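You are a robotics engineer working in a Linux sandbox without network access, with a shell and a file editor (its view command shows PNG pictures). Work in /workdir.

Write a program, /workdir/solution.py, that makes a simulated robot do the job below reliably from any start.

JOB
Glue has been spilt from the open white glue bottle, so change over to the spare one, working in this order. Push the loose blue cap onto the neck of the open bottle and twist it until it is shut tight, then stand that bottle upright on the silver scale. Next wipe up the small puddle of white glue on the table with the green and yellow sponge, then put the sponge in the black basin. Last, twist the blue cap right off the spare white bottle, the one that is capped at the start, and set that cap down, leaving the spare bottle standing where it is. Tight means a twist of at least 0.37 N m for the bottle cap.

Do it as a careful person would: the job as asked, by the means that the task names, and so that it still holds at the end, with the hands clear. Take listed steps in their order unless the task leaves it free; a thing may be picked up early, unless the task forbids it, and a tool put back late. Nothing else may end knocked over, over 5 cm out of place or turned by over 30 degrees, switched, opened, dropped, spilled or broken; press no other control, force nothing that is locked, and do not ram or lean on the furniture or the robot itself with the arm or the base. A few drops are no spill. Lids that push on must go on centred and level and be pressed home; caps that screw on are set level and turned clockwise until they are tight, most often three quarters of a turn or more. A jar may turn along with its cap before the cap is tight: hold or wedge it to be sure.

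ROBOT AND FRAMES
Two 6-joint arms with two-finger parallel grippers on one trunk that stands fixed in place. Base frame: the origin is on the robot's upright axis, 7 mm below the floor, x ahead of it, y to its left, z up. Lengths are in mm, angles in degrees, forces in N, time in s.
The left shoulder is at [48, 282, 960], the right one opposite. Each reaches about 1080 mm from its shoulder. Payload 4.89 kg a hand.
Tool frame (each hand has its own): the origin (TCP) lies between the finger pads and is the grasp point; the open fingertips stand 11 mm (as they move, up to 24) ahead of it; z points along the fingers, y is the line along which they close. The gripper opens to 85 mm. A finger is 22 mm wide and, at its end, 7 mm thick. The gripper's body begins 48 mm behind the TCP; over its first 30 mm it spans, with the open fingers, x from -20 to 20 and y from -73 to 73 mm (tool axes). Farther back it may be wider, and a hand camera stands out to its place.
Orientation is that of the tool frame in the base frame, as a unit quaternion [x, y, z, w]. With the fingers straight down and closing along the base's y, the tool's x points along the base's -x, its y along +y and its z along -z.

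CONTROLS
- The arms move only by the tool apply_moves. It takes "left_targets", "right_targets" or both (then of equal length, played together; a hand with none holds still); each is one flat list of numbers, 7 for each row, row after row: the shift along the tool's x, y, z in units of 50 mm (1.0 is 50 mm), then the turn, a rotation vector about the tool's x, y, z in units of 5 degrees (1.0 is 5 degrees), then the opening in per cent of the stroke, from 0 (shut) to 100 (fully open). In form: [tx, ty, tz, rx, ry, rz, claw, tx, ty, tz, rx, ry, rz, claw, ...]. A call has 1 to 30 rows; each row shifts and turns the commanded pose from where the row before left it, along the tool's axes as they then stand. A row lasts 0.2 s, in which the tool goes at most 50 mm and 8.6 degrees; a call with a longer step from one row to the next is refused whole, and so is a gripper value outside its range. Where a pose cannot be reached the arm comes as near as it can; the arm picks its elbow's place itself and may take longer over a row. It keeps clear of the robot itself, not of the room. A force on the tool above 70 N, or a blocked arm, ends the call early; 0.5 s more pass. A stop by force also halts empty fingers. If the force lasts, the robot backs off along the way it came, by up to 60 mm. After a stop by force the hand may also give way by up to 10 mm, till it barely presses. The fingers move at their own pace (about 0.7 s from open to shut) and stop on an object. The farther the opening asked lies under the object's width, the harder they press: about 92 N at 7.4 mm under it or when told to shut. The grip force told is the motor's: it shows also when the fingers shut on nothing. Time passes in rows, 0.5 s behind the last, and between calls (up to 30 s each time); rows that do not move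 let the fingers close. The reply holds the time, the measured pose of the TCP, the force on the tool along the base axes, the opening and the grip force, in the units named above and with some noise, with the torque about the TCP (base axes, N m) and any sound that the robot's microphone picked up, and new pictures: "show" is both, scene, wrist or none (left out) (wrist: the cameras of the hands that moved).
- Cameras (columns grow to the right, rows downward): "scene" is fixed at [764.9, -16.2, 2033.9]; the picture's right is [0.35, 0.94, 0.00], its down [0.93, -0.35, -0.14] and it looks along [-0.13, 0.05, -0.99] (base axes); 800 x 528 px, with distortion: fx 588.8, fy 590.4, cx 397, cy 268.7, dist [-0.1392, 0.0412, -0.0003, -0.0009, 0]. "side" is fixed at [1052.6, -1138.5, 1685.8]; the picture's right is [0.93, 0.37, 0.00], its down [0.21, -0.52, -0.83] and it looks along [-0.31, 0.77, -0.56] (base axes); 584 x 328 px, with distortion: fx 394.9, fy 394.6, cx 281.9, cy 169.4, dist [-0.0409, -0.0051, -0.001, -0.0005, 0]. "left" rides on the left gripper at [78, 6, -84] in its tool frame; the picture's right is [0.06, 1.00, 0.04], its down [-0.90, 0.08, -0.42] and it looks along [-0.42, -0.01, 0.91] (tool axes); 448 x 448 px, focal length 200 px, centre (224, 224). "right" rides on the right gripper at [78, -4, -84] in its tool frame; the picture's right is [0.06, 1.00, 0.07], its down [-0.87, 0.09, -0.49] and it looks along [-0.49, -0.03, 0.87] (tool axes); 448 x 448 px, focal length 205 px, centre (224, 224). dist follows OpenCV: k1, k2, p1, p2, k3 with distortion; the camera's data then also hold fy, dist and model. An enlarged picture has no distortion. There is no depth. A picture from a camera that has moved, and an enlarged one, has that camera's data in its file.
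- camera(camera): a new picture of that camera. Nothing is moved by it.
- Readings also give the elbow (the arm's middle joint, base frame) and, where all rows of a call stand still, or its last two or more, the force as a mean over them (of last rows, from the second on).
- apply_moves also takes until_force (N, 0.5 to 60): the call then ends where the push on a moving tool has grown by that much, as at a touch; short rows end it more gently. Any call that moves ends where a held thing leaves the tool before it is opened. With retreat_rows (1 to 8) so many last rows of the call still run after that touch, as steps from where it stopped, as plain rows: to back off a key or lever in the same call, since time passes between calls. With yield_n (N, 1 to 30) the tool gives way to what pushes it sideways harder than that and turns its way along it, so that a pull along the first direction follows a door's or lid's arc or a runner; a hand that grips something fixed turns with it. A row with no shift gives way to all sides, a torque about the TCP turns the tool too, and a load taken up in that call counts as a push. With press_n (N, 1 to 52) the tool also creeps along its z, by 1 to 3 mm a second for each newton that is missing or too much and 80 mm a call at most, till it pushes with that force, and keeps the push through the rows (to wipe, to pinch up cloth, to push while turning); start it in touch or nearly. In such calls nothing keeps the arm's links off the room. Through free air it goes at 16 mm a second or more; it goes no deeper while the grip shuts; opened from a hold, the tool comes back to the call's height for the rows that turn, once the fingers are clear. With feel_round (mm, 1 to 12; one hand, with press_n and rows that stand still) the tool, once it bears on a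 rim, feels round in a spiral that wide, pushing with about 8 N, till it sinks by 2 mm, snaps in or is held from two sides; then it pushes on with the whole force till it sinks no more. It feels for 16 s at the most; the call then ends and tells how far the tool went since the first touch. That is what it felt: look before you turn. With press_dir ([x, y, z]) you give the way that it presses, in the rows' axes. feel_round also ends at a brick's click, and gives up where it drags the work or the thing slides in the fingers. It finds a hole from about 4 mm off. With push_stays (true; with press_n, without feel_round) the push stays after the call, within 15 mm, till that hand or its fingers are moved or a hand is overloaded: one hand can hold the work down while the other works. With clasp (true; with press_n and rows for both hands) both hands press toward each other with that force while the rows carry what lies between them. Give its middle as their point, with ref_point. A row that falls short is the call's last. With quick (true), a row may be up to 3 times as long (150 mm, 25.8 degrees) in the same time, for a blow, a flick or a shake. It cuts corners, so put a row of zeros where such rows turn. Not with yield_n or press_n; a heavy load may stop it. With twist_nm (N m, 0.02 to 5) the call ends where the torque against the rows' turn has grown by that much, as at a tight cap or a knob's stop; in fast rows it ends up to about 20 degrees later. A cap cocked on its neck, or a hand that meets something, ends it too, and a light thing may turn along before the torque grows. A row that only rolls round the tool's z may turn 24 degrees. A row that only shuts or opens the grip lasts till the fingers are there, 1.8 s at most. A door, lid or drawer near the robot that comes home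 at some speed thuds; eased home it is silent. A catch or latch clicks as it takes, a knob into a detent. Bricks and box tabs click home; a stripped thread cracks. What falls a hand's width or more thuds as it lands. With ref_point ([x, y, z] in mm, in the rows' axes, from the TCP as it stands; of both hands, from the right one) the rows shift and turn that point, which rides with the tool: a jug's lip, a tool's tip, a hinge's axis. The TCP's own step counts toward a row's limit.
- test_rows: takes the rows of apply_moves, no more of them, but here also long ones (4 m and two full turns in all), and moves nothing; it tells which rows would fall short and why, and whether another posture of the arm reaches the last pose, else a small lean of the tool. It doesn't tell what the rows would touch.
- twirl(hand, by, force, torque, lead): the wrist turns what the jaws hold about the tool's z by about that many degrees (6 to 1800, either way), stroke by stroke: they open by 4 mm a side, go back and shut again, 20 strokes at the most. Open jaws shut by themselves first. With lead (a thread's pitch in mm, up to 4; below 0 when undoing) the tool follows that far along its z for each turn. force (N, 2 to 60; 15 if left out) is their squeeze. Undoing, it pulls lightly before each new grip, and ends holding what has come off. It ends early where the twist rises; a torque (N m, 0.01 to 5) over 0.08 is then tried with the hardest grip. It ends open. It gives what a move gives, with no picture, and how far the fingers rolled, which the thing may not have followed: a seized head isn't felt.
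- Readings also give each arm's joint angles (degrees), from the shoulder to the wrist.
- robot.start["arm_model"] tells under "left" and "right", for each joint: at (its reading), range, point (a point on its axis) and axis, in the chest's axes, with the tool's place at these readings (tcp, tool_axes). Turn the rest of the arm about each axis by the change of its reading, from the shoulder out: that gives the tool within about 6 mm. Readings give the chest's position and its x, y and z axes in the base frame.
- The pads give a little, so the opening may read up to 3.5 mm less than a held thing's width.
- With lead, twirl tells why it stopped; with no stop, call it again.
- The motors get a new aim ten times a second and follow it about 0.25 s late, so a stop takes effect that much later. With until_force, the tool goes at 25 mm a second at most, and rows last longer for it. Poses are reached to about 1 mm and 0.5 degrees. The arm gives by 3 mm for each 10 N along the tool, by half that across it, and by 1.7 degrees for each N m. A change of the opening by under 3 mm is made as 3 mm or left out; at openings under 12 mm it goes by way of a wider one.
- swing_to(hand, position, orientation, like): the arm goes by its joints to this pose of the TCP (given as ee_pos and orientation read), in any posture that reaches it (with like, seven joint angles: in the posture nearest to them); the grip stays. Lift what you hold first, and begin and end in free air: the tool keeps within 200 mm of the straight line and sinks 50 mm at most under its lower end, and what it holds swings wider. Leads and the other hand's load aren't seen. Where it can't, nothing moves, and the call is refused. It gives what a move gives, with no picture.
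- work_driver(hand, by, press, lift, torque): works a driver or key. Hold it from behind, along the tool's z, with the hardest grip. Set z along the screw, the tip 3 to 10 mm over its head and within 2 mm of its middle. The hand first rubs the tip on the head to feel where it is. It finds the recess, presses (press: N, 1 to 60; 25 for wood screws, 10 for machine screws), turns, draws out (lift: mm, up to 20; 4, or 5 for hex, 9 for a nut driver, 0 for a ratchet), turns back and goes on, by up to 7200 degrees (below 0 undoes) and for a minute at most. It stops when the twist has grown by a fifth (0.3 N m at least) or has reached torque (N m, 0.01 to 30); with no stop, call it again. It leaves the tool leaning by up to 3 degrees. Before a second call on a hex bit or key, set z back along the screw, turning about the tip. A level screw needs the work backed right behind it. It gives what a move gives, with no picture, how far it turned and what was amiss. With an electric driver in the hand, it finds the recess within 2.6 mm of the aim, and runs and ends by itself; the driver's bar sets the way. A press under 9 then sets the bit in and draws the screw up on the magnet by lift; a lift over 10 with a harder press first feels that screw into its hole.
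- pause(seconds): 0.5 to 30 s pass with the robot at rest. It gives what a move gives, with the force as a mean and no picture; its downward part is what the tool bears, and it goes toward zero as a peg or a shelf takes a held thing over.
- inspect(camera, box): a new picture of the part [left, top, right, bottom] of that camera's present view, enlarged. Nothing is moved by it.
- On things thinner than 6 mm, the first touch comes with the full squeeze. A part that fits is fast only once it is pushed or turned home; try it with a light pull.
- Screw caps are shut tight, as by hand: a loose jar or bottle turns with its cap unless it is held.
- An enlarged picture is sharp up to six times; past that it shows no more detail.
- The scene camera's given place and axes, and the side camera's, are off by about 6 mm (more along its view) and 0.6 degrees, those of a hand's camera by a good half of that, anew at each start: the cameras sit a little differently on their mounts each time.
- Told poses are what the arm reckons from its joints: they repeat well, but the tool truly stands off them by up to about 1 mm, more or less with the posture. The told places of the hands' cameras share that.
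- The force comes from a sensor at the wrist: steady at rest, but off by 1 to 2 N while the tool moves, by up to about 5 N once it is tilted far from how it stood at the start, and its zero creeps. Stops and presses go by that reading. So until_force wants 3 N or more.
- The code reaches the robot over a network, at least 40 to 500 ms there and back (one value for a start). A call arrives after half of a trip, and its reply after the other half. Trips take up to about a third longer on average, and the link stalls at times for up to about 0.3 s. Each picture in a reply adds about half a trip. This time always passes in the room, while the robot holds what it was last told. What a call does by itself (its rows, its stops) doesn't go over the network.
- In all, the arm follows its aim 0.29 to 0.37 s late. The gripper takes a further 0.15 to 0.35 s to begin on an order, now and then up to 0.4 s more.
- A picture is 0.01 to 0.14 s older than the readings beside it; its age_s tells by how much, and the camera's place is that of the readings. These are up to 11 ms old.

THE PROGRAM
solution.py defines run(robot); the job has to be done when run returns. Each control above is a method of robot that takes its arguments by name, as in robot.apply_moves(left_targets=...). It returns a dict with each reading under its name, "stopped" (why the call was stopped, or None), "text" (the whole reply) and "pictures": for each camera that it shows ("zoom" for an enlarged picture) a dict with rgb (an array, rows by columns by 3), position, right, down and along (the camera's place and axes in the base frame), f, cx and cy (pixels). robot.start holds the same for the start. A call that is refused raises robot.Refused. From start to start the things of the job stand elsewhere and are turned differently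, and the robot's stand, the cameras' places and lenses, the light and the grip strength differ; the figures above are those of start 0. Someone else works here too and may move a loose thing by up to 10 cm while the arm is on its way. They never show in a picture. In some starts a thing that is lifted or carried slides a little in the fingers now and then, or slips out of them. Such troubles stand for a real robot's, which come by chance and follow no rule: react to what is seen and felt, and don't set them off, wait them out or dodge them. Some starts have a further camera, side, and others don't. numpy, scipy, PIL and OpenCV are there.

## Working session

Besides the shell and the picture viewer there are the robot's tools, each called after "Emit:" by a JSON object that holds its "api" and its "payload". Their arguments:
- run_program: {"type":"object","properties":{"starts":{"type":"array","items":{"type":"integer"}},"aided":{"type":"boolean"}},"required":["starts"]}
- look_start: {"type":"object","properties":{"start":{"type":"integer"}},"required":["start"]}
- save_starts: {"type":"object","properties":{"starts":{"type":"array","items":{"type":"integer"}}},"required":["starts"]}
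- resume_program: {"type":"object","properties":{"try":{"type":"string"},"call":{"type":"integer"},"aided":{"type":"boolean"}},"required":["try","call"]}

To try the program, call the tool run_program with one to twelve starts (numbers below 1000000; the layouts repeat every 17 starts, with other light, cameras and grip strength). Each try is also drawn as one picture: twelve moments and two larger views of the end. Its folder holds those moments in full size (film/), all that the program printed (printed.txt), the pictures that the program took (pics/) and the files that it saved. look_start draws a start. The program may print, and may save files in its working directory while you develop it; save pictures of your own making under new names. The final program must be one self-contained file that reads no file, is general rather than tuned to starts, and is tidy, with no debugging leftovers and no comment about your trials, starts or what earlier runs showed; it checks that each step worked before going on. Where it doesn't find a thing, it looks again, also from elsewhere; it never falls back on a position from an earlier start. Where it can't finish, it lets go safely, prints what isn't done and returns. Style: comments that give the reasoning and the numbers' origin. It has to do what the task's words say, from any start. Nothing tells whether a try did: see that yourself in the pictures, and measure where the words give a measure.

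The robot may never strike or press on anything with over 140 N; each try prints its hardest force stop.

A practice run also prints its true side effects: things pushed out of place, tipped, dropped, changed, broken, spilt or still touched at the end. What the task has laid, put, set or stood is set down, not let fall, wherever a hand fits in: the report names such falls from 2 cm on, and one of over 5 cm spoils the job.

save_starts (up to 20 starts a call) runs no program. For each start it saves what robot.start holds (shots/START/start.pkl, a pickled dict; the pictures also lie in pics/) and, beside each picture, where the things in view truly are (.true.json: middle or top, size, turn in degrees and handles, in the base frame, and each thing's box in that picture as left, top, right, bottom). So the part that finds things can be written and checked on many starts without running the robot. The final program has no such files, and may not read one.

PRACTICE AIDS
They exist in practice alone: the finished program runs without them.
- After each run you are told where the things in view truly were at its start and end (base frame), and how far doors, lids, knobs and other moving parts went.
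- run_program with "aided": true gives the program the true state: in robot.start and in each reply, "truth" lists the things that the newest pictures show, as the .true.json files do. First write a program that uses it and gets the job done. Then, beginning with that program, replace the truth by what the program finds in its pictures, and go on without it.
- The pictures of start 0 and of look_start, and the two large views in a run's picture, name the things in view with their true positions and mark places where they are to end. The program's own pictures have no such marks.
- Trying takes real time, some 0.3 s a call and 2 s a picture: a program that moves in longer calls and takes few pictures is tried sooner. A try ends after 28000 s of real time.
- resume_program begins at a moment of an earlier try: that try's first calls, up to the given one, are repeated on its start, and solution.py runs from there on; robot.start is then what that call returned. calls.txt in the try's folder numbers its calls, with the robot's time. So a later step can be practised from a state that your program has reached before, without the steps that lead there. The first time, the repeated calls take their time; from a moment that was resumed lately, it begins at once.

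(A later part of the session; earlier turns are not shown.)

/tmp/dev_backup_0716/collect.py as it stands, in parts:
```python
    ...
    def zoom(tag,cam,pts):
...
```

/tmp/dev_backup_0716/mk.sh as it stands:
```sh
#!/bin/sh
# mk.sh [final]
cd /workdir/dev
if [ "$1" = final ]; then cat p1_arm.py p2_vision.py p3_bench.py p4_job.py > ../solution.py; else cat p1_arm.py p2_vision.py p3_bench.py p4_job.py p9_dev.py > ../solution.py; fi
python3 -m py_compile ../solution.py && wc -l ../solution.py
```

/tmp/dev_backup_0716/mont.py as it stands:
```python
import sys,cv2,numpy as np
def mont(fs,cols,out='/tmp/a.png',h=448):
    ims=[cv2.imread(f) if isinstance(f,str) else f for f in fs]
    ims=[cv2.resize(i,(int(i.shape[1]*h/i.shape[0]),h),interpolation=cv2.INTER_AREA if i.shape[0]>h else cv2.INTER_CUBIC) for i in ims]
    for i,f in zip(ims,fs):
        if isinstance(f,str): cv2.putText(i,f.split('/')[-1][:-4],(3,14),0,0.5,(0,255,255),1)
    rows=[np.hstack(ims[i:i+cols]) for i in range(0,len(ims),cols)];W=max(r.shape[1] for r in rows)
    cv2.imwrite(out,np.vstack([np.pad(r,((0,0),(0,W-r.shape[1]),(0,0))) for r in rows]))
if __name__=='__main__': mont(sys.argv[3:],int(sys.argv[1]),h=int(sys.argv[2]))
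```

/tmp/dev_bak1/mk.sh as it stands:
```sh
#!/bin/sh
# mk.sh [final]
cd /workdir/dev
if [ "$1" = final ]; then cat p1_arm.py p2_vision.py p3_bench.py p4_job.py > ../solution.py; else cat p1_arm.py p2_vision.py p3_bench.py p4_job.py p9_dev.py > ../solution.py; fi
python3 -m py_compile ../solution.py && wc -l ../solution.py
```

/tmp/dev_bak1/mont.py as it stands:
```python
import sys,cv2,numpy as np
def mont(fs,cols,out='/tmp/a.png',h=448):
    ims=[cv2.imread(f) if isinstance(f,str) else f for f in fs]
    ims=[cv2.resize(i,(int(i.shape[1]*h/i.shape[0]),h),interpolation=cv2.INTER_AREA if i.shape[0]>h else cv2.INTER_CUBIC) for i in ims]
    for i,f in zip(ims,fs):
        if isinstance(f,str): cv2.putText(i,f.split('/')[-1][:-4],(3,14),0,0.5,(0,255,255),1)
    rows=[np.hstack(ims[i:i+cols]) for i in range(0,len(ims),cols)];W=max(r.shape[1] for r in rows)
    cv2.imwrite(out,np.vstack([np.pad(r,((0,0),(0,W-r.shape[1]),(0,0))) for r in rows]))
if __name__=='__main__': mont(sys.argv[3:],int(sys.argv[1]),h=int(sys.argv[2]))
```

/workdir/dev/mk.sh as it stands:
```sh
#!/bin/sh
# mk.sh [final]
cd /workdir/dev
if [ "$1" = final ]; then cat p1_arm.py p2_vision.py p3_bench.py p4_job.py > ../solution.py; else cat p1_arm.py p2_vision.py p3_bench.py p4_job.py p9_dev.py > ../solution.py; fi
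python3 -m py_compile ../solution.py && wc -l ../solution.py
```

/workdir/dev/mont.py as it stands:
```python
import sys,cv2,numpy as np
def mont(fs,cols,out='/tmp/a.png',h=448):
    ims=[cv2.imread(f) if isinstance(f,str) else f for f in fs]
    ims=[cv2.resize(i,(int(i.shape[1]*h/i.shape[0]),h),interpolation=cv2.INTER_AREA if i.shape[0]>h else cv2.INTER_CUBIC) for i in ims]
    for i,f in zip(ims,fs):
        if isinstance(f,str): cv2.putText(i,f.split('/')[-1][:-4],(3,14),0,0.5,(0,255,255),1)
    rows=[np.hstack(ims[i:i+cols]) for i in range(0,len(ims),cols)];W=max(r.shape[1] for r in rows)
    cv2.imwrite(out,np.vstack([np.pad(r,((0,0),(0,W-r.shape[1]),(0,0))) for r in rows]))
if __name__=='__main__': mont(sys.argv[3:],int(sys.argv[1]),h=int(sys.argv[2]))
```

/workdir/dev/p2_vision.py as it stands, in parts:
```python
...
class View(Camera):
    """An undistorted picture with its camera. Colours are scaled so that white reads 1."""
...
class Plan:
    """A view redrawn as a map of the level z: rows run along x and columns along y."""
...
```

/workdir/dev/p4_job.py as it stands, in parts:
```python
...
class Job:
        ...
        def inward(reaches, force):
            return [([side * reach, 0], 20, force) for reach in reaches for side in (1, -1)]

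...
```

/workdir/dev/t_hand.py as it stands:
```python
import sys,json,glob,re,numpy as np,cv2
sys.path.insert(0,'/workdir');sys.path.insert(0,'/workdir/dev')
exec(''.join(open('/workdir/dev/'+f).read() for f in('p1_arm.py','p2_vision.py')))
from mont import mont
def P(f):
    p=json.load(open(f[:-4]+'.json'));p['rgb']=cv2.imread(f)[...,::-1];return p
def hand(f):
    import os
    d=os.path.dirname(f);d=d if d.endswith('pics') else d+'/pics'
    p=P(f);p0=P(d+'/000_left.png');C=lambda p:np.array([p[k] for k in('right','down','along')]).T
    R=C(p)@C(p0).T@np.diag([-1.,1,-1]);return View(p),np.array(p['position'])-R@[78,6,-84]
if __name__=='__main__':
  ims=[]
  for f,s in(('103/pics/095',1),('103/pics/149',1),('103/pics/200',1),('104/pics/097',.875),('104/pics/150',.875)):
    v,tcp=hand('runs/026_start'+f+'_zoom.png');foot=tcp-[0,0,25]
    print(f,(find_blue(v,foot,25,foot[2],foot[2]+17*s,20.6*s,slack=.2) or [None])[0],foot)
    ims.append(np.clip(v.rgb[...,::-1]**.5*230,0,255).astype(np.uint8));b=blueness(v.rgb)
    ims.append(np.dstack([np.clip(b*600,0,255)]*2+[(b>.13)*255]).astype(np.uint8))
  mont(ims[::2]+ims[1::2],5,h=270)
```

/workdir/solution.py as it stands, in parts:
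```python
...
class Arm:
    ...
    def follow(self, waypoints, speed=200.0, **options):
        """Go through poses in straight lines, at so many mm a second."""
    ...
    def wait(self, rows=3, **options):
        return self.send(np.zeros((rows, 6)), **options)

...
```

Emit:
{"api": "run_program", "payload": {"starts": [122,119,121], "aided": true}}

```text
start 122: the program ran to its end; ended at 299 s after 131 calls; force stops 0; side effects: none; picture: runs/035_start122/film.png
truly, at the start (base frame, mm): glue bottle middle [699.0, 129.0, 803.0], turned -131.0 degrees; kitchen scale pan top [695.0, 283.0, 736.0], turned -89.0 degrees; sponge middle [708.0, -15.0, 735.0]; black basin top [606.0, -379.0, 723.0], turned -93.0 degrees; glue bottle middle [660.0, -154.0, 803.0], turned 88.0 degrees; bottle cap middle [660.0, -154.0, 882.0], turned 88.0 degrees; kitchen scale middle [678.0, 282.0, 728.0], turned -89.0 degrees; kitchen scale tare button middle [599.0, 228.0, 737.0], slid to -0.0 (shut 0.0, open 2.0); bottle cap middle [604.0, 151.0, 727.0], turned -51.0 degrees; outer dust flap middle [825.0, 241.0, 721.0], turned to 0.0 degrees (shut 0.0, open 90.0); outer bottom flap middle [727.0, 515.0, 816.0], turned to 0.0 degrees (shut 0.0, open 90.0); outer side panel middle [668.0, 534.0, 816.0], turned to 180.0 degrees (shut 180.0, open 90.0); outer side panel middle [874.0, 195.0, 721.0], turned to 180.0 degrees (shut 180.0, open 90.0); outer dust flap middle [602.0, 551.0, 816.0], turned to 0.0 degrees (shut 0.0, open 90.0); tuck flap middle [875.0, 405.0, 720.0], turned to 0.0 degrees (shut 0.0, open 90.0); outer bottom flap middle [916.0, 148.0, 721.0], turned to 0.0 degrees (shut 0.0, open 90.0)
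truly, at the end (base frame, mm): glue bottle middle [699.0, 129.0, 803.0], turned -131.0 degrees; kitchen scale pan top [695.0, 283.0, 736.0], turned -89.0 degrees; sponge middle [615.0, -368.0, 738.0]; black basin top [606.0, -379.0, 723.0], turned -93.0 degrees; glue bottle middle [660.0, -154.0, 803.0], turned 88.0 degrees; bottle cap middle [660.0, -154.0, 882.0], turned 88.0 degrees
truly, parts that move: kitchen scale tare button slides from 0 (shut) to 2 (open) mm: -0 at the start, -0 to -0 on the way, -0 at the end; outer dust flap turns from 0 (shut) to 90 (open) degrees: 0 at the start, 0 to 0 on the way, 0 at the end; outer bottom flap turns from 0 (shut) to 90 (open) degrees: 0 at the start, 0 to 0 on the way, 0 at the end; outer side panel turns from 180 (shut) to 90 (open) degrees: 180 at the start, 180 to 180 on the way, 180 at the end; outer side panel turns from 180 (shut) to 90 (open) degrees: 180 at the start, 180 to 180 on the way, 180 at the end; outer dust flap turns from 0 (shut) to 90 (open) degrees: 0 at the start, 0 to 0 on the way, 0 at the end; tuck flap turns from 0 (shut) to 90 (open) degrees: 0 at the start, 0 to 0 on the way, 0 at the end; outer bottom flap turns from 0 (shut) to 90 (open) degrees: 0 at the start, 0 to 0 on the way, 0 at the end
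Done: find the things
Done: cap the open bottle
Done: stand it on the scale
glue [array([600.3, -10.5])]
Done: wipe up the glue
Done: put the sponge in the basin
t 220.1 calls 128 cpu 7

start 119: the program ran to its end; ended at 300 s after 131 calls; force stops 0; side effects: none; picture: runs/035_start119/film.png
truly, at the start (base frame, mm): glue bottle middle [795.0, 79.0, 918.0], turned 118.0 degrees; kitchen scale pan top [757.0, 370.0, 842.0], turned -83.0 degrees; sponge middle [667.0, -118.0, 839.0]; black basin top [729.0, -420.0, 826.0], turned -79.0 degrees; glue bottle middle [800.0, -118.0, 918.0], turned 16.0 degrees; bottle cap middle [800.0, -118.0, 1008.0], turned 16.0 degrees; bottle cap middle [643.0, 183.0, 831.0], turned -142.0 degrees; kitchen scale tare button middle [654.0, 298.0, 843.0], slid to -0.0 (shut 0.0, open 2.0); basin middle [729.0, -420.0, 892.0], turned -79.0 degrees; crumpled tissue middle [680.0, -497.0, 839.0], turned -79.0 degrees
truly, at the end (base frame, mm): glue bottle middle [795.0, 79.0, 918.0], turned 118.0 degrees; kitchen scale pan top [757.0, 370.0, 842.0], turned -83.0 degrees; sponge middle [736.0, -409.0, 844.0]; black basin top [729.0, -420.0, 826.0], turned -79.0 degrees; glue bottle middle [800.0, -118.0, 918.0], turned 16.0 degrees; kitchen scale tare button middle [654.0, 298.0, 843.0], slid to -0.0 (shut 0.0, open 2.0); bottle cap middle [800.0, -118.0, 1008.0], turned 16.0 degrees; bottle cap middle [643.0, 183.0, 831.0], turned -142.0 degrees; basin middle [729.0, -420.0, 892.0], turned -79.0 degrees
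truly, parts that move: kitchen scale tare button slides from 0 (shut) to 2 (open) mm: -0 at the start, -0 to -0 on the way, -0 at the end; tuck flap turns from 0 (shut) to 90 (open) degrees: 0 at the start, 0 to 0 on the way, 0 at the end; tuck flap turns from 0 (shut) to 90 (open) degrees: 0 at the start, 0 to 0 on the way, 0 at the end; tuck flap turns from 0 (shut) to 90 (open) degrees: 0 at the start, 0 to 0 on the way, 0 at the end; lid panel turns from 0 (shut) to -90 (open) degrees: 0.2 at the start, 0.2 to 0.2 on the way, 0.2 at the end; outer dust flap turns from 0 (shut) to 90 (open) degrees: 0 at the start, 0 to 0 on the way, -0 at the end; lid panel turns from 0 (shut) to -90 (open) degrees: 0.2 at the start, 0.2 to 0.2 on the way, 0.2 at the end; lid panel turns from 0 (shut) to -90 (open) degrees: 0.1 at the start, 0.1 to 0.1 on the way, 0.1 at the end
Done: find the things
Done: cap the open bottle
Done: stand it on the scale
glue [array([697.4, -94.8])]
Done: wipe up the glue
Done: put the sponge in the basin
t 220.2 calls 128 cpu 7

start 121: the program ran to its end; ended at 304 s after 131 calls; force stops 0; side effects: none; picture: runs/035_start121/film.png
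truly, at the start (base frame, mm): glue bottle middle [690.0, 164.0, 801.0], turned 87.0 degrees; kitchen scale pan top [740.0, 312.0, 735.0], turned -101.0 degrees; sponge middle [578.0, -70.0, 733.0]; black basin top [642.0, -331.0, 721.0], turned -94.0 degrees; glue bottle middle [709.0, -101.0, 801.0], turned 80.0 degrees; bottle cap middle [709.0, -101.0, 880.0], turned 80.0 degrees; basin middle [642.0, -331.0, 778.0], turned -94.0 degrees; kitchen scale tare button middle [635.0, 279.0, 735.0], slid to -0.0 (shut 0.0, open 2.0); crumpled tissue middle [584.0, -385.0, 732.0], turned -94.0 degrees; bottle cap middle [611.0, 209.0, 725.0], turned -95.0 degrees; kitchen scale middle [724.0, 315.0, 726.0], turned -101.0 degrees; tuck flap middle [814.0, -12.0, 729.0], turned to 0.0 degrees (shut 0.0, open 90.0); tuck flap middle [811.0, -9.0, 728.0], turned to 0.0 degrees (shut 0.0, open 90.0); outer dust flap middle [879.0, -253.0, 728.0], turned to -0.0 degrees (shut 0.0, open 90.0); glue tub middle [843.0, -370.0, 750.0], turned -91.0 degrees; outer dust flap middle [885.0, -255.0, 729.0], turned to -0.0 degrees (shut 0.0, open 90.0)
truly, at the end (base frame, mm): glue bottle middle [690.0, 164.0, 801.0], turned 87.0 degrees; kitchen scale pan top [740.0, 312.0, 735.0], turned -101.0 degrees; sponge middle [655.0, -333.0, 736.0]; black basin top [642.0, -331.0, 721.0], turned -94.0 degrees; glue bottle middle [709.0, -101.0, 801.0], turned 80.0 degrees
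truly, parts that move: kitchen scale tare button slides from 0 (shut) to 2 (open) mm: -0 at the start, -0 to -0 on the way, -0 at the end; tuck flap turns from 0 (shut) to 90 (open) degrees: 0 at the start, 0 to 0 on the way, 0 at the end; tuck flap turns from 0 (shut) to 90 (open) degrees: 0 at the start, 0 to 0 on the way, 0 at the end; outer dust flap turns from 0 (shut) to 90 (open) degrees: -0 at the start, -0 to -0 on the way, -0 at the end; outer dust flap turns from 0 (shut) to 90 (open) degrees: -0 at the start, -0 to -0 on the way, -0 at the end; outer dust flap turns from 0 (shut) to 90 (open) degrees: 0 at the start, 0 to 0 on the way, -0 at the end; tuck flap turns from 0 (shut) to 90 (open) degrees: 0.1 at the start, 0.1 to 0.1 on the way, 0.1 at the end; lid panel turns from 0 (shut) to -90 (open) degrees: 0.2 at the start, 0.2 to 0.2 on the way, 0.2 at the end
Done: find the things
Done: cap the open bottle
Done: stand it on the scale
glue [array([604.4,  66.1]), array([582.8,  68.1])]
Done: wipe up the glue
Done: put the sponge in the basin
t 223.7 calls 128 cpu 7
```

```bash
cd /workdir && dev/mk.sh final; python3 dev/mont.py 2 134 runs/035_*/w9[19].png; python3 - <<'E'
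import cv2,numpy as np,sys,glob
sys.path.insert(0,'dev')
from t_hand import *
a=cv2.imread('/tmp/a.png');ims=[]
for f in['runs/032_start115/pics/003_zoom.png',sorted(glob.glob('runs/032_start115/pics/*zoom.png'))[-4],'runs/020_start47/z278_scene.png']:
    ims.append(np.clip(Plan(View(P(f)),748,(570,370),(660,510),.7).rgb[::-1,::-1,::-1]*220,0,255).astype(np.uint8))
b=np.hstack(ims);cv2.imwrite('/tmp/a.png',np.vstack([a,np.pad(b,((0,0),(0,a.shape[1]-b.shape[1]),(0,0)))]))
E
grep -h -A1 "] wait 6 press_n=4" runs/035_*/log.txt | grep "= p" | cut -c1-80
```

```text
1699 ../solution.py
```

View /tmp/a.png

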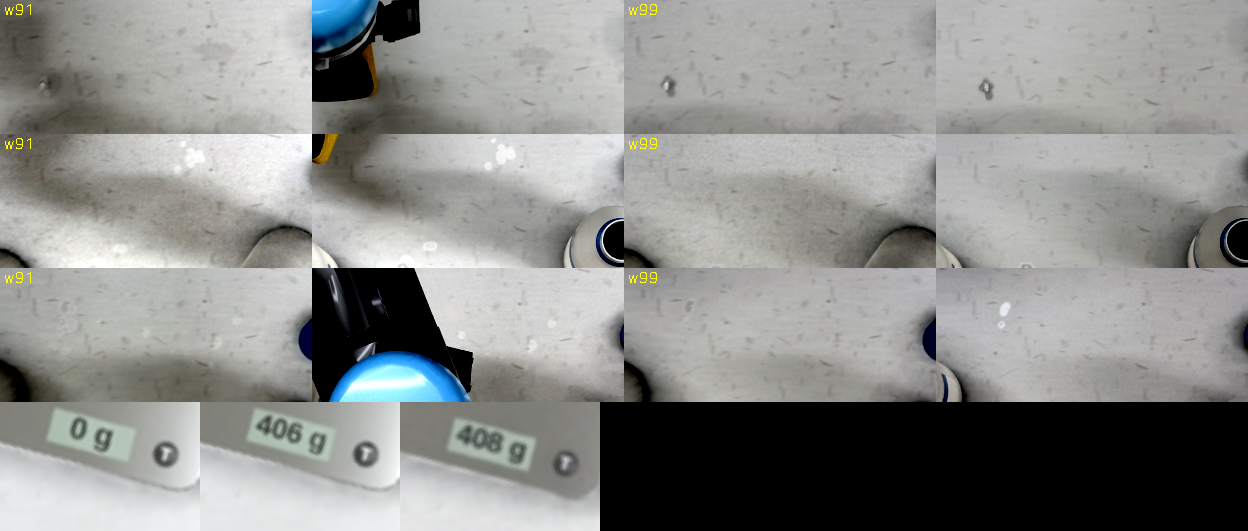

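```bash
cd /workdir && diff dev/final_v2.py solution.py; wc -l solution.py; cat dev/inj.sh; cat dev/inj_wipe.py
```

```text
1579,1580c1579,1580
<         def inward(reaches):
<             return [([side * reach, 0], 20) for reach in reaches for side in (1, -1)]
---
>         def inward(reaches, force):
>             return [([side * reach, 0], 20, force) for reach in reaches for side in (1, -1)]
1582c1582,1583
<         # Rubbing leaves a last bead at either end, which two more sweeps take in.
---
>         # Rubbing leaves a last bead at either end, which two more sweeps take in. These are
>         # light, so as not to squeeze the wet sponge out again.
1584,1585c1585,1586
<         strokes = inward(reaches) + [([0, rub, -rub, rub, -rub, 0], 45)] + inward([widest])
<         for marks, speed in strokes:
---
>         strokes = inward(reaches, 8) + [([0, rub, -rub, rub, -rub, 0], 45, 8)] + inward([widest], 4)
>         for marks, speed, force in strokes:
1589c1590
<             arm.wait(6, press_n=8)
---
>             arm.wait(6, press_n=force)
1594c1595
<             if arm.follow(path, speed, press_n=8):
---
>             if arm.follow(path, speed, press_n=force):
1699 solution.py
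#!/bin/sh
# inj.sh file 'modes dict' STOP
cd /workdir; dev/mk.sh; sed "s/__MODES__/$2/; s/__STOP__/$3/" dev/$1 >> solution.py; python3 -m py_compile solution.py

Job.shut_bottle=Job.weigh_bottle=lambda self:None
def _snap(b,tag):
    c=b.places['puddle'];ims=[]
    for a in(b.left,None):
        pl=Plan(b.look(a,[*c,b.table],(80,140,0)),b.table,c-[60,140],c+[60,140],0.9);g=pl.rgb/np.median(pl.grey)
        ims.append(np.clip((g[...,::-1]-1)*420+170,0,255).astype(np.uint8))
    cv2.imwrite(tag+'.png',np.hstack(ims))
_rise=Arm.rise
def _r(self,mm,speed=100.0):
    _rise(self,mm,speed)
    M=__MODES__
    if mm==18 and M==2: self.wait(28)
    if mm==18 and M==3: _rise(self,60)
    if mm==18 and M==1:
        b=_st['bench'];p=self.pose;q=shifted(p,[0,0,230]);r=pose([600,-300],q[2],p[3]);self.go(q,r);_st['w']=_st.get('w',0)+1;_snap(b,'w%02d'%_st['w']);self.go(q,p)
Arm.rise=_r
def _end(self):
    self.bench.park(self.right);_snap(self.bench,'w98')
    for _ in range(3): self.bench.robot.pause(seconds=25)
    _snap(self.bench,'w99');raise SystemError
Job.open_spare=_end

_fg=find_glue
def find_glue(*a):
    _st['g']=_st.get('g',90)+1;_snap(_st['bench'],'w%d'%_st['g']);r=_fg(*a);print('glue',r);return []
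```

```bash
cd /workdir && grep -n "def " dev/p4_job.py && sed -n '/def wipe/,/def stow/p' dev/p4_job.py | head -220
```

```text
13:    def __init__(self, robot):
22:    def wide(self, name):
26:    def grips(self, arm, name, height, width, lean):
39:    def approach(self, arm, name, height, width):
59:    def grip_cap(self, arm, name):
65:    def cap_level(self, top):
70:    def holds(self, arm):
83:    def check_load(self, arm):
88:    def lift(self, arm, name, foot, mm):
98:    def carry(self, arm, xy, yaw):
103:    def set_down(self, arm):
115:    def let_go(self, arm):
130:    def recover(self):
139:    def put_aside(self, arm):
148:    def take(self, arm, name):
169:    def pick(self, arm, name):
178:    def topple_cap(self, arm):
189:        def crowding(way):
205:    def right_cap(self, arm):
227:    def plan_turn_over(self, arm):
252:    def can_work(self, turner, name, xy):
259:    def hold_bottle(self, turner, name, direction):
289:    def hold_harder(self, holder):
294:    def release_bottle(self, holder):
301:    def sight_cap(self, arm):
315:    def seat_cap(self, arm, name):
343:    def regrip(self, arm, direction):
349:    def wrench(self, arm, zero):
367:    def tighten(self, arm):
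386:    def unscrew(self, arm, name):
411:    def shut_bottle(self):
434:    def make_room(self, arm, name):
445:    def pan(self):
450:    def weigh_bottle(self):
464:    def wipe(self, arm, middle, reaches):
469:        def track(yaw, aside, mm):
473:        def room(line):
486:        def inward(reaches, force):
506:    def wipe_up(self):
514:        def view():
528:    def basin_offset(self):
536:    def sponge_is_stowed(self):
541:    def stow_sponge(self):
557:    def take_cap_off(self, arm, name):
568:    def open_spare(self):
587:def run(robot):
    def wipe(self, arm, middle, reaches):
        """Sweep inward from both sides, so that no ridge of glue is pushed out, then rub."""
        bench = self.bench
        widest = 0.75 * reaches[0] + 30

        def track(yaw, aside, mm):
            xy = middle + (heading(yaw) * aside + heading(yaw + 90) * mm) * bench.size
            return arm.over(xy, bench.table, yaw)

        def room(line):
            return bench.clearance(arm, [track(*line, -widest), track(*line, widest)], ["puddle"])

        # Strokes along the table's edge (yaw 0) are preferred: they can't run over it. The
        # sponge is some 40 mm longer than the puddle is wide, so its line may pass a bit aside.
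        for aside in (0, -8, 8, -16, 16):
            line = max(((yaw, aside) for yaw in range(-120, 121, 10)),
                       key=lambda line: room(line) - abs(line[0]) / 30)
            if room(line) > TIGHT_ROOM:
                break
        else:
            raise Trouble("there is no room to wipe")

        def inward(reaches, force):
            return [([side * reach, 0], 20, force) for reach in reaches for side in (1, -1)]

        # Rubbing leaves a last bead at either end, which two more sweeps take in. These are
        # light, so as not to squeeze the wet sponge out again.
        rub = 0.75 * reaches[0]
        strokes = inward(reaches, 8) + [([0, rub, -rub, rub, -rub, 0], 45, 8)] + inward([widest], 4)
        for marks, speed, force in strokes:
            bench.travel(arm, shifted(track(*line, marks[0]), UP * 16), ["puddle"], low=True)
            self.check_load(arm)
            arm.go(shifted(track(*line, marks[0]), UP * 3), speed=40)
            arm.wait(6, press_n=force)
            level = arm.pose[2] - track(*line, 0)[2]
            if arm.pose[2] - tip_lead(arm.gap) < bench.table + 2:
                raise Trouble("the sponge has slid up between the fingers")
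            path = [shifted(track(*line, mm), UP * level) for mm in marks[1:]]
            if arm.follow(path, speed, press_n=force):
                raise Trouble("the wiping was stopped")
            arm.rise(18)

    def wipe_up(self):
        bench, arm = self.bench, self.right
        bench.survey("sponge")
        self.pick(arm, "sponge")
        # Held high, the sponge is out of the way of the other hand's slanting view.
        puddle, aside = bench.places["puddle"], shifted(arm.pose, UP * 130)
        bench.park(self.left)

        def view():
            bench.travel(arm, aside, low=True)
            self.check_load(arm)
            return bench.look(self.left, [*puddle, bench.table], (100, 100, 0))

        self.unwiped = self.unwiped or view()
        self.wipe(arm, puddle, (60, 35, 35))
        for _ in range(5):
            drops = find_glue(self.unwiped, view(), bench.table, puddle)
            if not drops:
                return
            self.wipe(arm, drops[0], (35,))
        print("In doubt: marks still showed on the table before the last wipe")

    def basin_offset(self):
        """A small step from the middle of the basin's floor, away from any pale litter on it."""
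        bench = self.bench
        basin = bench.places["basin"]
        floor = Plan(bench.scene, bench.ground(basin), basin - 110, basin + 110, 2.0)
        litter = floor.xy[(floor.rgb.min(2) > 0.4) & (floor.distance(basin) < 110 * bench.size)]
        return 12 * heading(bearing(basin - litter.mean(0))) if len(litter) else np.zeros(2)

    def sponge_is_stowed(self):
        bench = self.bench
        bench.survey("sponge", "basin")
        return apart(bench.places["sponge"], bench.places["basin"]) < (BASIN_R - 50) * bench.size

    def stow_sponge(self):
```

```bash
cd /workdir && ls -d runs/03[2-5]_* && cat dev/specks.py && python3 - <<'E'
import sys; sys.path.insert(0,'dev')
s=open('dev/p4_job.py').read()
s=s.replace('''        def inward(reaches, force):
            return [([side * reach, 0], 20, force) for''','''        def inward(reaches):
            return [([side * reach, 0], 20) for''')
s=s.replace('''two more sweeps take in. These are
        # light, so as not to squeeze the wet sponge out again.
''','''two more sweeps take in.
''')
s=s.replace('''inward(reaches, 8) + [([0, rub, -rub, rub, -rub, 0], 45, 8)] + inward([widest], 4)
        for marks, speed, force in strokes:''','''inward(reaches) + [([0, rub, -rub, rub, -rub, 0], 45)] + inward([widest])
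        for marks, speed in strokes:''')
s=s.replace('arm.wait(6, press_n=force)','arm.wait(6, press_n=8)').replace('arm.follow(path, speed, press_n=force)','arm.follow(path, speed, press_n=8)')
open('dev/p4_job.py','w').write(s)
E
dev/mk.sh final; diff dev/final_v2.py solution.py && echo same
```

```text
runs/032_start114
runs/032_start115
runs/032_start116
runs/032_start117
runs/032_start118
runs/032_start119
runs/032_start120
runs/032_start121
runs/032_start122
runs/032_start123
runs/032_start124
runs/032_start125
runs/033_start119
runs/034_start114
runs/034_start119
runs/034_start121
runs/035_start119
runs/035_start121
runs/035_start122
import sys,glob,json,numpy as np,cv2,itertools
sys.path.insert(0,'/workdir/dev')
from t_hand import *
PUD={0:(650,0),1:(672,80),2:(636,46),3:(606,-6),4:(680,122),5:(654,46),6:(616,102),7:(642,-26),8:(650,52),9:(604,74),10:(632,66),11:(648,62),12:(684,-8),13:(656,124),14:(650,26),15:(660,118),16:(694,56)}
from data import facts
def wipeviews(d):
    L=[l.split() for l in open(d+'/calls.txt') if l[0].isdigit()]
    fs=sorted(glob.glob(d+'/pics/*zoom.png'));ins=[int(l[0]) for l in L if l[3]=='inspect'];F=dict(zip(ins,fs))
    G=[g for g in (list(g) for k,g in itertools.groupby(L,lambda l:l[3])) if len(g)>23 and g[0][3]=='apply_moves' and int(g[0][0])>125]
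    return [F[int(G[0][0][0])-1]]+[F[int(g[-1][0])+1] for g in G],fs
if __name__=='__main__':
  rows=[]
  for d in sys.argv[1:]:
    n=int(d.split('start')[1]);z=facts(d)['z0'];c=np.array(PUD[n%17]);W,fs=wipeviews(d)
    for f in [W[0],W[1],W[-1],fs[-4]]:
        pl=Plan(View(P(f)),z,c-[70,130],c+[70,130],0.8);g=pl.rgb/np.median(pl.grey)
        im=np.clip((g[...,::-1]-1)*420+170,0,255).astype(np.uint8).copy();cv2.putText(im,d[-3:]+' '+f[-12:-9],(3,16),0,.5,(0,0,255),1);rows.append(im)
  mont(rows,4,h=175)
1698 ../solution.py
same
```

```bash
cd /workdir && dev/inj.sh inj_wipe.py 3 True && tail -30 solution.py | head -20
```

```text
1761 ../solution.py
    except SystemError: pass
    except Exception: print(_tb.format_exc()[-900:])
    print('t',_st['bench'].left.readings['time_s'],'calls',_st['n'],'cpu %.0f'%_t.process_time())
# ---- injected troubles for testing: INJECT maps layout's spare-bottle key -> action

Job.shut_bottle=Job.weigh_bottle=lambda self:None
def _snap(b,tag):
    c=b.places['puddle'];ims=[]
    for a in(b.left,None):
        pl=Plan(b.look(a,[*c,b.table],(80,140,0)),b.table,c-[60,140],c+[60,140],0.9);g=pl.rgb/np.median(pl.grey)
        ims.append(np.clip((g[...,::-1]-1)*420+170,0,255).astype(np.uint8))
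    cv2.imwrite(tag+'.png',np.hstack(ims))
_rise=Arm.rise
def _r(self,mm,speed=100.0):
    _rise(self,mm,speed)
    M=3
    if mm==18 and M==2: self.wait(28)
    if mm==18 and M==3: _rise(self,60)
    if mm==18 and M==1:
        b=_st['bench'];p=self.pose;q=shifted(p,[0,0,230]);r=pose([600,-300],q[2],p[3]);self.go(q,r);_st['w']=_st.get('w',0)+1;_snap(b,'w%02d'%_st['w']);self.go(q,p)
```

Emit:
{"api": "run_program", "payload": {"starts": [119,121,122]}}

```text
start 119: the program ran to its end; ended at 310 s after 140 calls; force stops 0; side effects: none; picture: runs/036_start119/film.png
truly, at the start (base frame, mm): glue bottle middle [795.0, 79.0, 918.0], turned 118.0 degrees; kitchen scale pan top [757.0, 370.0, 842.0], turned -83.0 degrees; sponge middle [667.0, -118.0, 839.0]; black basin top [729.0, -420.0, 826.0], turned -79.0 degrees; glue bottle middle [800.0, -118.0, 918.0], turned 16.0 degrees; bottle cap middle [800.0, -118.0, 1008.0], turned 16.0 degrees; bottle cap middle [643.0, 183.0, 831.0], turned -142.0 degrees; kitchen scale tare button middle [654.0, 298.0, 843.0], slid to -0.0 (shut 0.0, open 2.0); basin middle [729.0, -420.0, 892.0], turned -79.0 degrees; crumpled tissue middle [680.0, -497.0, 839.0], turned -79.0 degrees
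truly, at the end (base frame, mm): glue bottle middle [795.0, 79.0, 918.0], turned 118.0 degrees; kitchen scale pan top [757.0, 370.0, 842.0], turned -83.0 degrees; sponge middle [738.0, -410.0, 844.0]; black basin top [729.0, -420.0, 826.0], turned -79.0 degrees; glue bottle middle [800.0, -118.0, 918.0], turned 16.0 degrees; bottle cap middle [800.0, -118.0, 1008.0], turned 16.0 degrees; kitchen scale tare button middle [654.0, 298.0, 843.0], slid to -0.0 (shut 0.0, open 2.0); bottle cap middle [643.0, 183.0, 831.0], turned -142.0 degrees; basin middle [729.0, -420.0, 892.0], turned -79.0 degrees
truly, parts that move: kitchen scale tare button slides from 0 (shut) to 2 (open) mm: -0 at the start, -0 to -0 on the way, -0 at the end; tuck flap turns from 0 (shut) to 90 (open) degrees: 0 at the start, 0 to 0 on the way, 0 at the end; tuck flap turns from 0 (shut) to 90 (open) degrees: 0 at the start, 0 to 0 on the way, 0 at the end; tuck flap turns from 0 (shut) to 90 (open) degrees: 0 at the start, 0 to 0 on the way, 0 at the end; lid panel turns from 0 (shut) to -90 (open) degrees: 0.2 at the start, 0.2 to 0.2 on the way, 0.2 at the end; outer dust flap turns from 0 (shut) to 90 (open) degrees: 0 at the start, 0 to 0 on the way, -0 at the end; lid panel turns from 0 (shut) to -90 (open) degrees: 0.2 at the start, 0.2 to 0.2 on the way, 0.2 at the end; lid panel turns from 0 (shut) to -90 (open) degrees: 0.1 at the start, 0.1 to 0.1 on the way, 0.1 at the end
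Done: find the things
Done: cap the open bottle
Done: stand it on the scale
glue [array([690.6, -90.7])]
Done: wipe up the glue
Done: put the sponge in the basin
t 230.7 calls 137 cpu 5

start 121: the program ran to its end; ended at 316 s after 140 calls; force stops 0; side effects: none; picture: runs/036_start121/film.png
truly, at the start (base frame, mm): glue bottle middle [690.0, 164.0, 801.0], turned 87.0 degrees; kitchen scale pan top [740.0, 312.0, 735.0], turned -101.0 degrees; sponge middle [578.0, -70.0, 733.0]; black basin top [642.0, -331.0, 721.0], turned -94.0 degrees; glue bottle middle [709.0, -101.0, 801.0], turned 80.0 degrees; bottle cap middle [709.0, -101.0, 880.0], turned 80.0 degrees; basin middle [642.0, -331.0, 778.0], turned -94.0 degrees; kitchen scale tare button middle [635.0, 279.0, 735.0], slid to -0.0 (shut 0.0, open 2.0); crumpled tissue middle [584.0, -385.0, 732.0], turned -94.0 degrees; bottle cap middle [611.0, 209.0, 725.0], turned -95.0 degrees; kitchen scale middle [724.0, 315.0, 726.0], turned -101.0 degrees; tuck flap middle [814.0, -12.0, 729.0], turned to 0.0 degrees (shut 0.0, open 90.0); tuck flap middle [811.0, -9.0, 728.0], turned to 0.0 degrees (shut 0.0, open 90.0); outer dust flap middle [879.0, -253.0, 728.0], turned to -0.0 degrees (shut 0.0, open 90.0); glue tub middle [843.0, -370.0, 750.0], turned -91.0 degrees; outer dust flap middle [885.0, -255.0, 729.0], turned to -0.0 degrees (shut 0.0, open 90.0)
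truly, at the end (base frame, mm): glue bottle middle [690.0, 164.0, 801.0], turned 87.0 degrees; kitchen scale pan top [740.0, 312.0, 735.0], turned -101.0 degrees; sponge middle [655.0, -329.0, 736.0]; black basin top [642.0, -331.0, 721.0], turned -94.0 degrees; glue bottle middle [709.0, -101.0, 801.0], turned 80.0 degrees
truly, parts that move: kitchen scale tare button slides from 0 (shut) to 2 (open) mm: -0 at the start, -0 to -0 on the way, -0 at the end; tuck flap turns from 0 (shut) to 90 (open) degrees: 0 at the start, 0 to 0 on the way, 0 at the end; tuck flap turns from 0 (shut) to 90 (open) degrees: 0 at the start, 0 to 0 on the way, 0 at the end; outer dust flap turns from 0 (shut) to 90 (open) degrees: -0 at the start, -0 to -0 on the way, -0 at the end; outer dust flap turns from 0 (shut) to 90 (open) degrees: -0 at the start, -0 to -0 on the way, -0 at the end; outer dust flap turns from 0 (shut) to 90 (open) degrees: 0 at the start, 0 to 0 on the way, -0 at the end; tuck flap turns from 0 (shut) to 90 (open) degrees: 0.1 at the start, 0.1 to 0.1 on the way, 0.1 at the end; lid panel turns from 0 (shut) to -90 (open) degrees: 0.2 at the start, 0.2 to 0.2 on the way, 0.2 at the end
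Done: find the things
Done: cap the open bottle
Done: stand it on the scale
glue [array([594.2,  74.9])]
Done: wipe up the glue
Done: put the sponge in the basin
t 236.2 calls 137 cpu 6

start 122: the program ran to its end; ended at 311 s after 140 calls; force stops 0; side effects: none; picture: runs/036_start122/film.png
truly, at the start (base frame, mm): glue bottle middle [699.0, 129.0, 803.0], turned -131.0 degrees; kitchen scale pan top [695.0, 283.0, 736.0], turned -89.0 degrees; sponge middle [708.0, -15.0, 735.0]; black basin top [606.0, -379.0, 723.0], turned -93.0 degrees; glue bottle middle [660.0, -154.0, 803.0], turned 88.0 degrees; bottle cap middle [660.0, -154.0, 882.0], turned 88.0 degrees; kitchen scale middle [678.0, 282.0, 728.0], turned -89.0 degrees; kitchen scale tare button middle [599.0, 228.0, 737.0], slid to -0.0 (shut 0.0, open 2.0); bottle cap middle [604.0, 151.0, 727.0], turned -51.0 degrees; outer dust flap middle [825.0, 241.0, 721.0], turned to 0.0 degrees (shut 0.0, open 90.0); outer bottom flap middle [727.0, 515.0, 816.0], turned to 0.0 degrees (shut 0.0, open 90.0); outer side panel middle [668.0, 534.0, 816.0], turned to 180.0 degrees (shut 180.0, open 90.0); outer side panel middle [874.0, 195.0, 721.0], turned to 180.0 degrees (shut 180.0, open 90.0); outer dust flap middle [602.0, 551.0, 816.0], turned to 0.0 degrees (shut 0.0, open 90.0); tuck flap middle [875.0, 405.0, 720.0], turned to 0.0 degrees (shut 0.0, open 90.0); outer bottom flap middle [916.0, 148.0, 721.0], turned to 0.0 degrees (shut 0.0, open 90.0)
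truly, at the end (base frame, mm): glue bottle middle [699.0, 129.0, 803.0], turned -131.0 degrees; kitchen scale pan top [695.0, 283.0, 736.0], turned -89.0 degrees; sponge middle [616.0, -368.0, 738.0]; black basin top [606.0, -379.0, 723.0], turned -93.0 degrees; glue bottle middle [660.0, -154.0, 803.0], turned 88.0 degrees; bottle cap middle [660.0, -154.0, 882.0], turned 88.0 degrees
truly, parts that move: kitchen scale tare button slides from 0 (shut) to 2 (open) mm: -0 at the start, -0 to -0 on the way, -0 at the end; outer dust flap turns from 0 (shut) to 90 (open) degrees: 0 at the start, 0 to 0 on the way, 0 at the end; outer bottom flap turns from 0 (shut) to 90 (open) degrees: 0 at the start, 0 to 0 on the way, 0 at the end; outer side panel turns from 180 (shut) to 90 (open) degrees: 180 at the start, 180 to 180 on the way, 180 at the end; outer side panel turns from 180 (shut) to 90 (open) degrees: 180 at the start, 180 to 180 on the way, 180 at the end; outer dust flap turns from 0 (shut) to 90 (open) degrees: 0 at the start, 0 to 0 on the way, 0 at the end; tuck flap turns from 0 (shut) to 90 (open) degrees: 0 at the start, 0 to 0 on the way, 0 at the end; outer bottom flap turns from 0 (shut) to 90 (open) degrees: 0 at the start, 0 to 0 on the way, 0 at the end
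Done: find the things
Done: cap the open bottle
Done: stand it on the scale
glue []
Done: wipe up the glue
Done: put the sponge in the basin
t 232.7 calls 137 cpu 6
```

```bash
cd /workdir && dev/mk.sh final; ls runs/036_*/w9*.png; python3 dev/mont.py 3 170 runs/036_*/w9*.png
```

```text
1698 ../solution.py
runs/036_start119/w91.png
runs/036_start119/w98.png
runs/036_start119/w99.png
runs/036_start121/w91.png
runs/036_start121/w98.png
runs/036_start121/w99.png
runs/036_start122/w91.png
runs/036_start122/w98.png
runs/036_start122/w99.png
```

View /tmp/a.png

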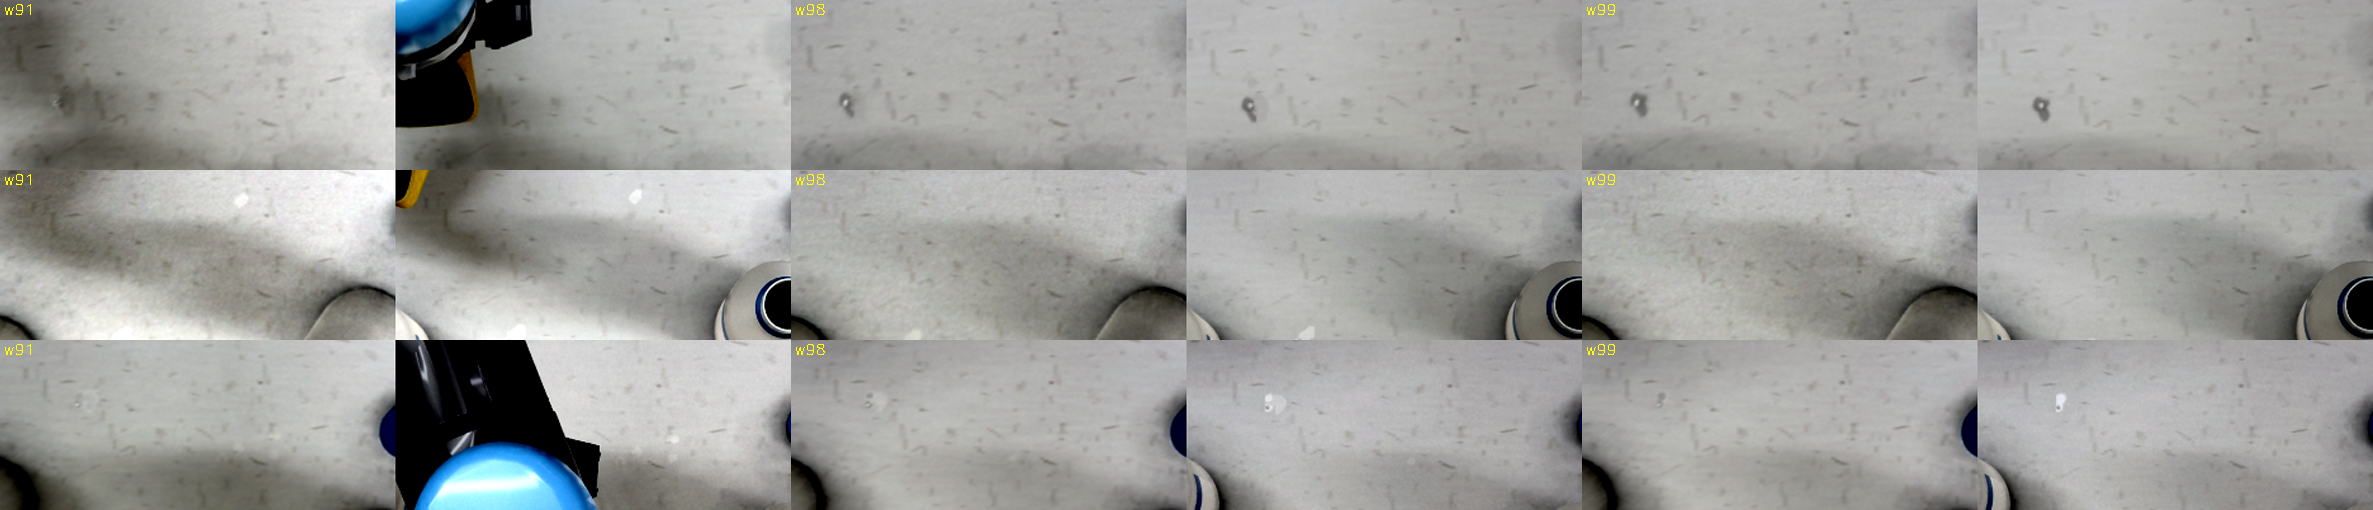

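```bash
cd /workdir; ls runs/033_*/w*.png; python3 dev/mont.py 3 140 runs/033_*/w*.png
```

```text
runs/033_start119/w01.png
runs/033_start119/w02.png
runs/033_start119/w03.png
runs/033_start119/w04.png
runs/033_start119/w05.png
runs/033_start119/w06.png
runs/033_start119/w07.png
runs/033_start119/w08.png
runs/033_start119/w09.png
runs/033_start119/w98.png
runs/033_start119/w99.png
```

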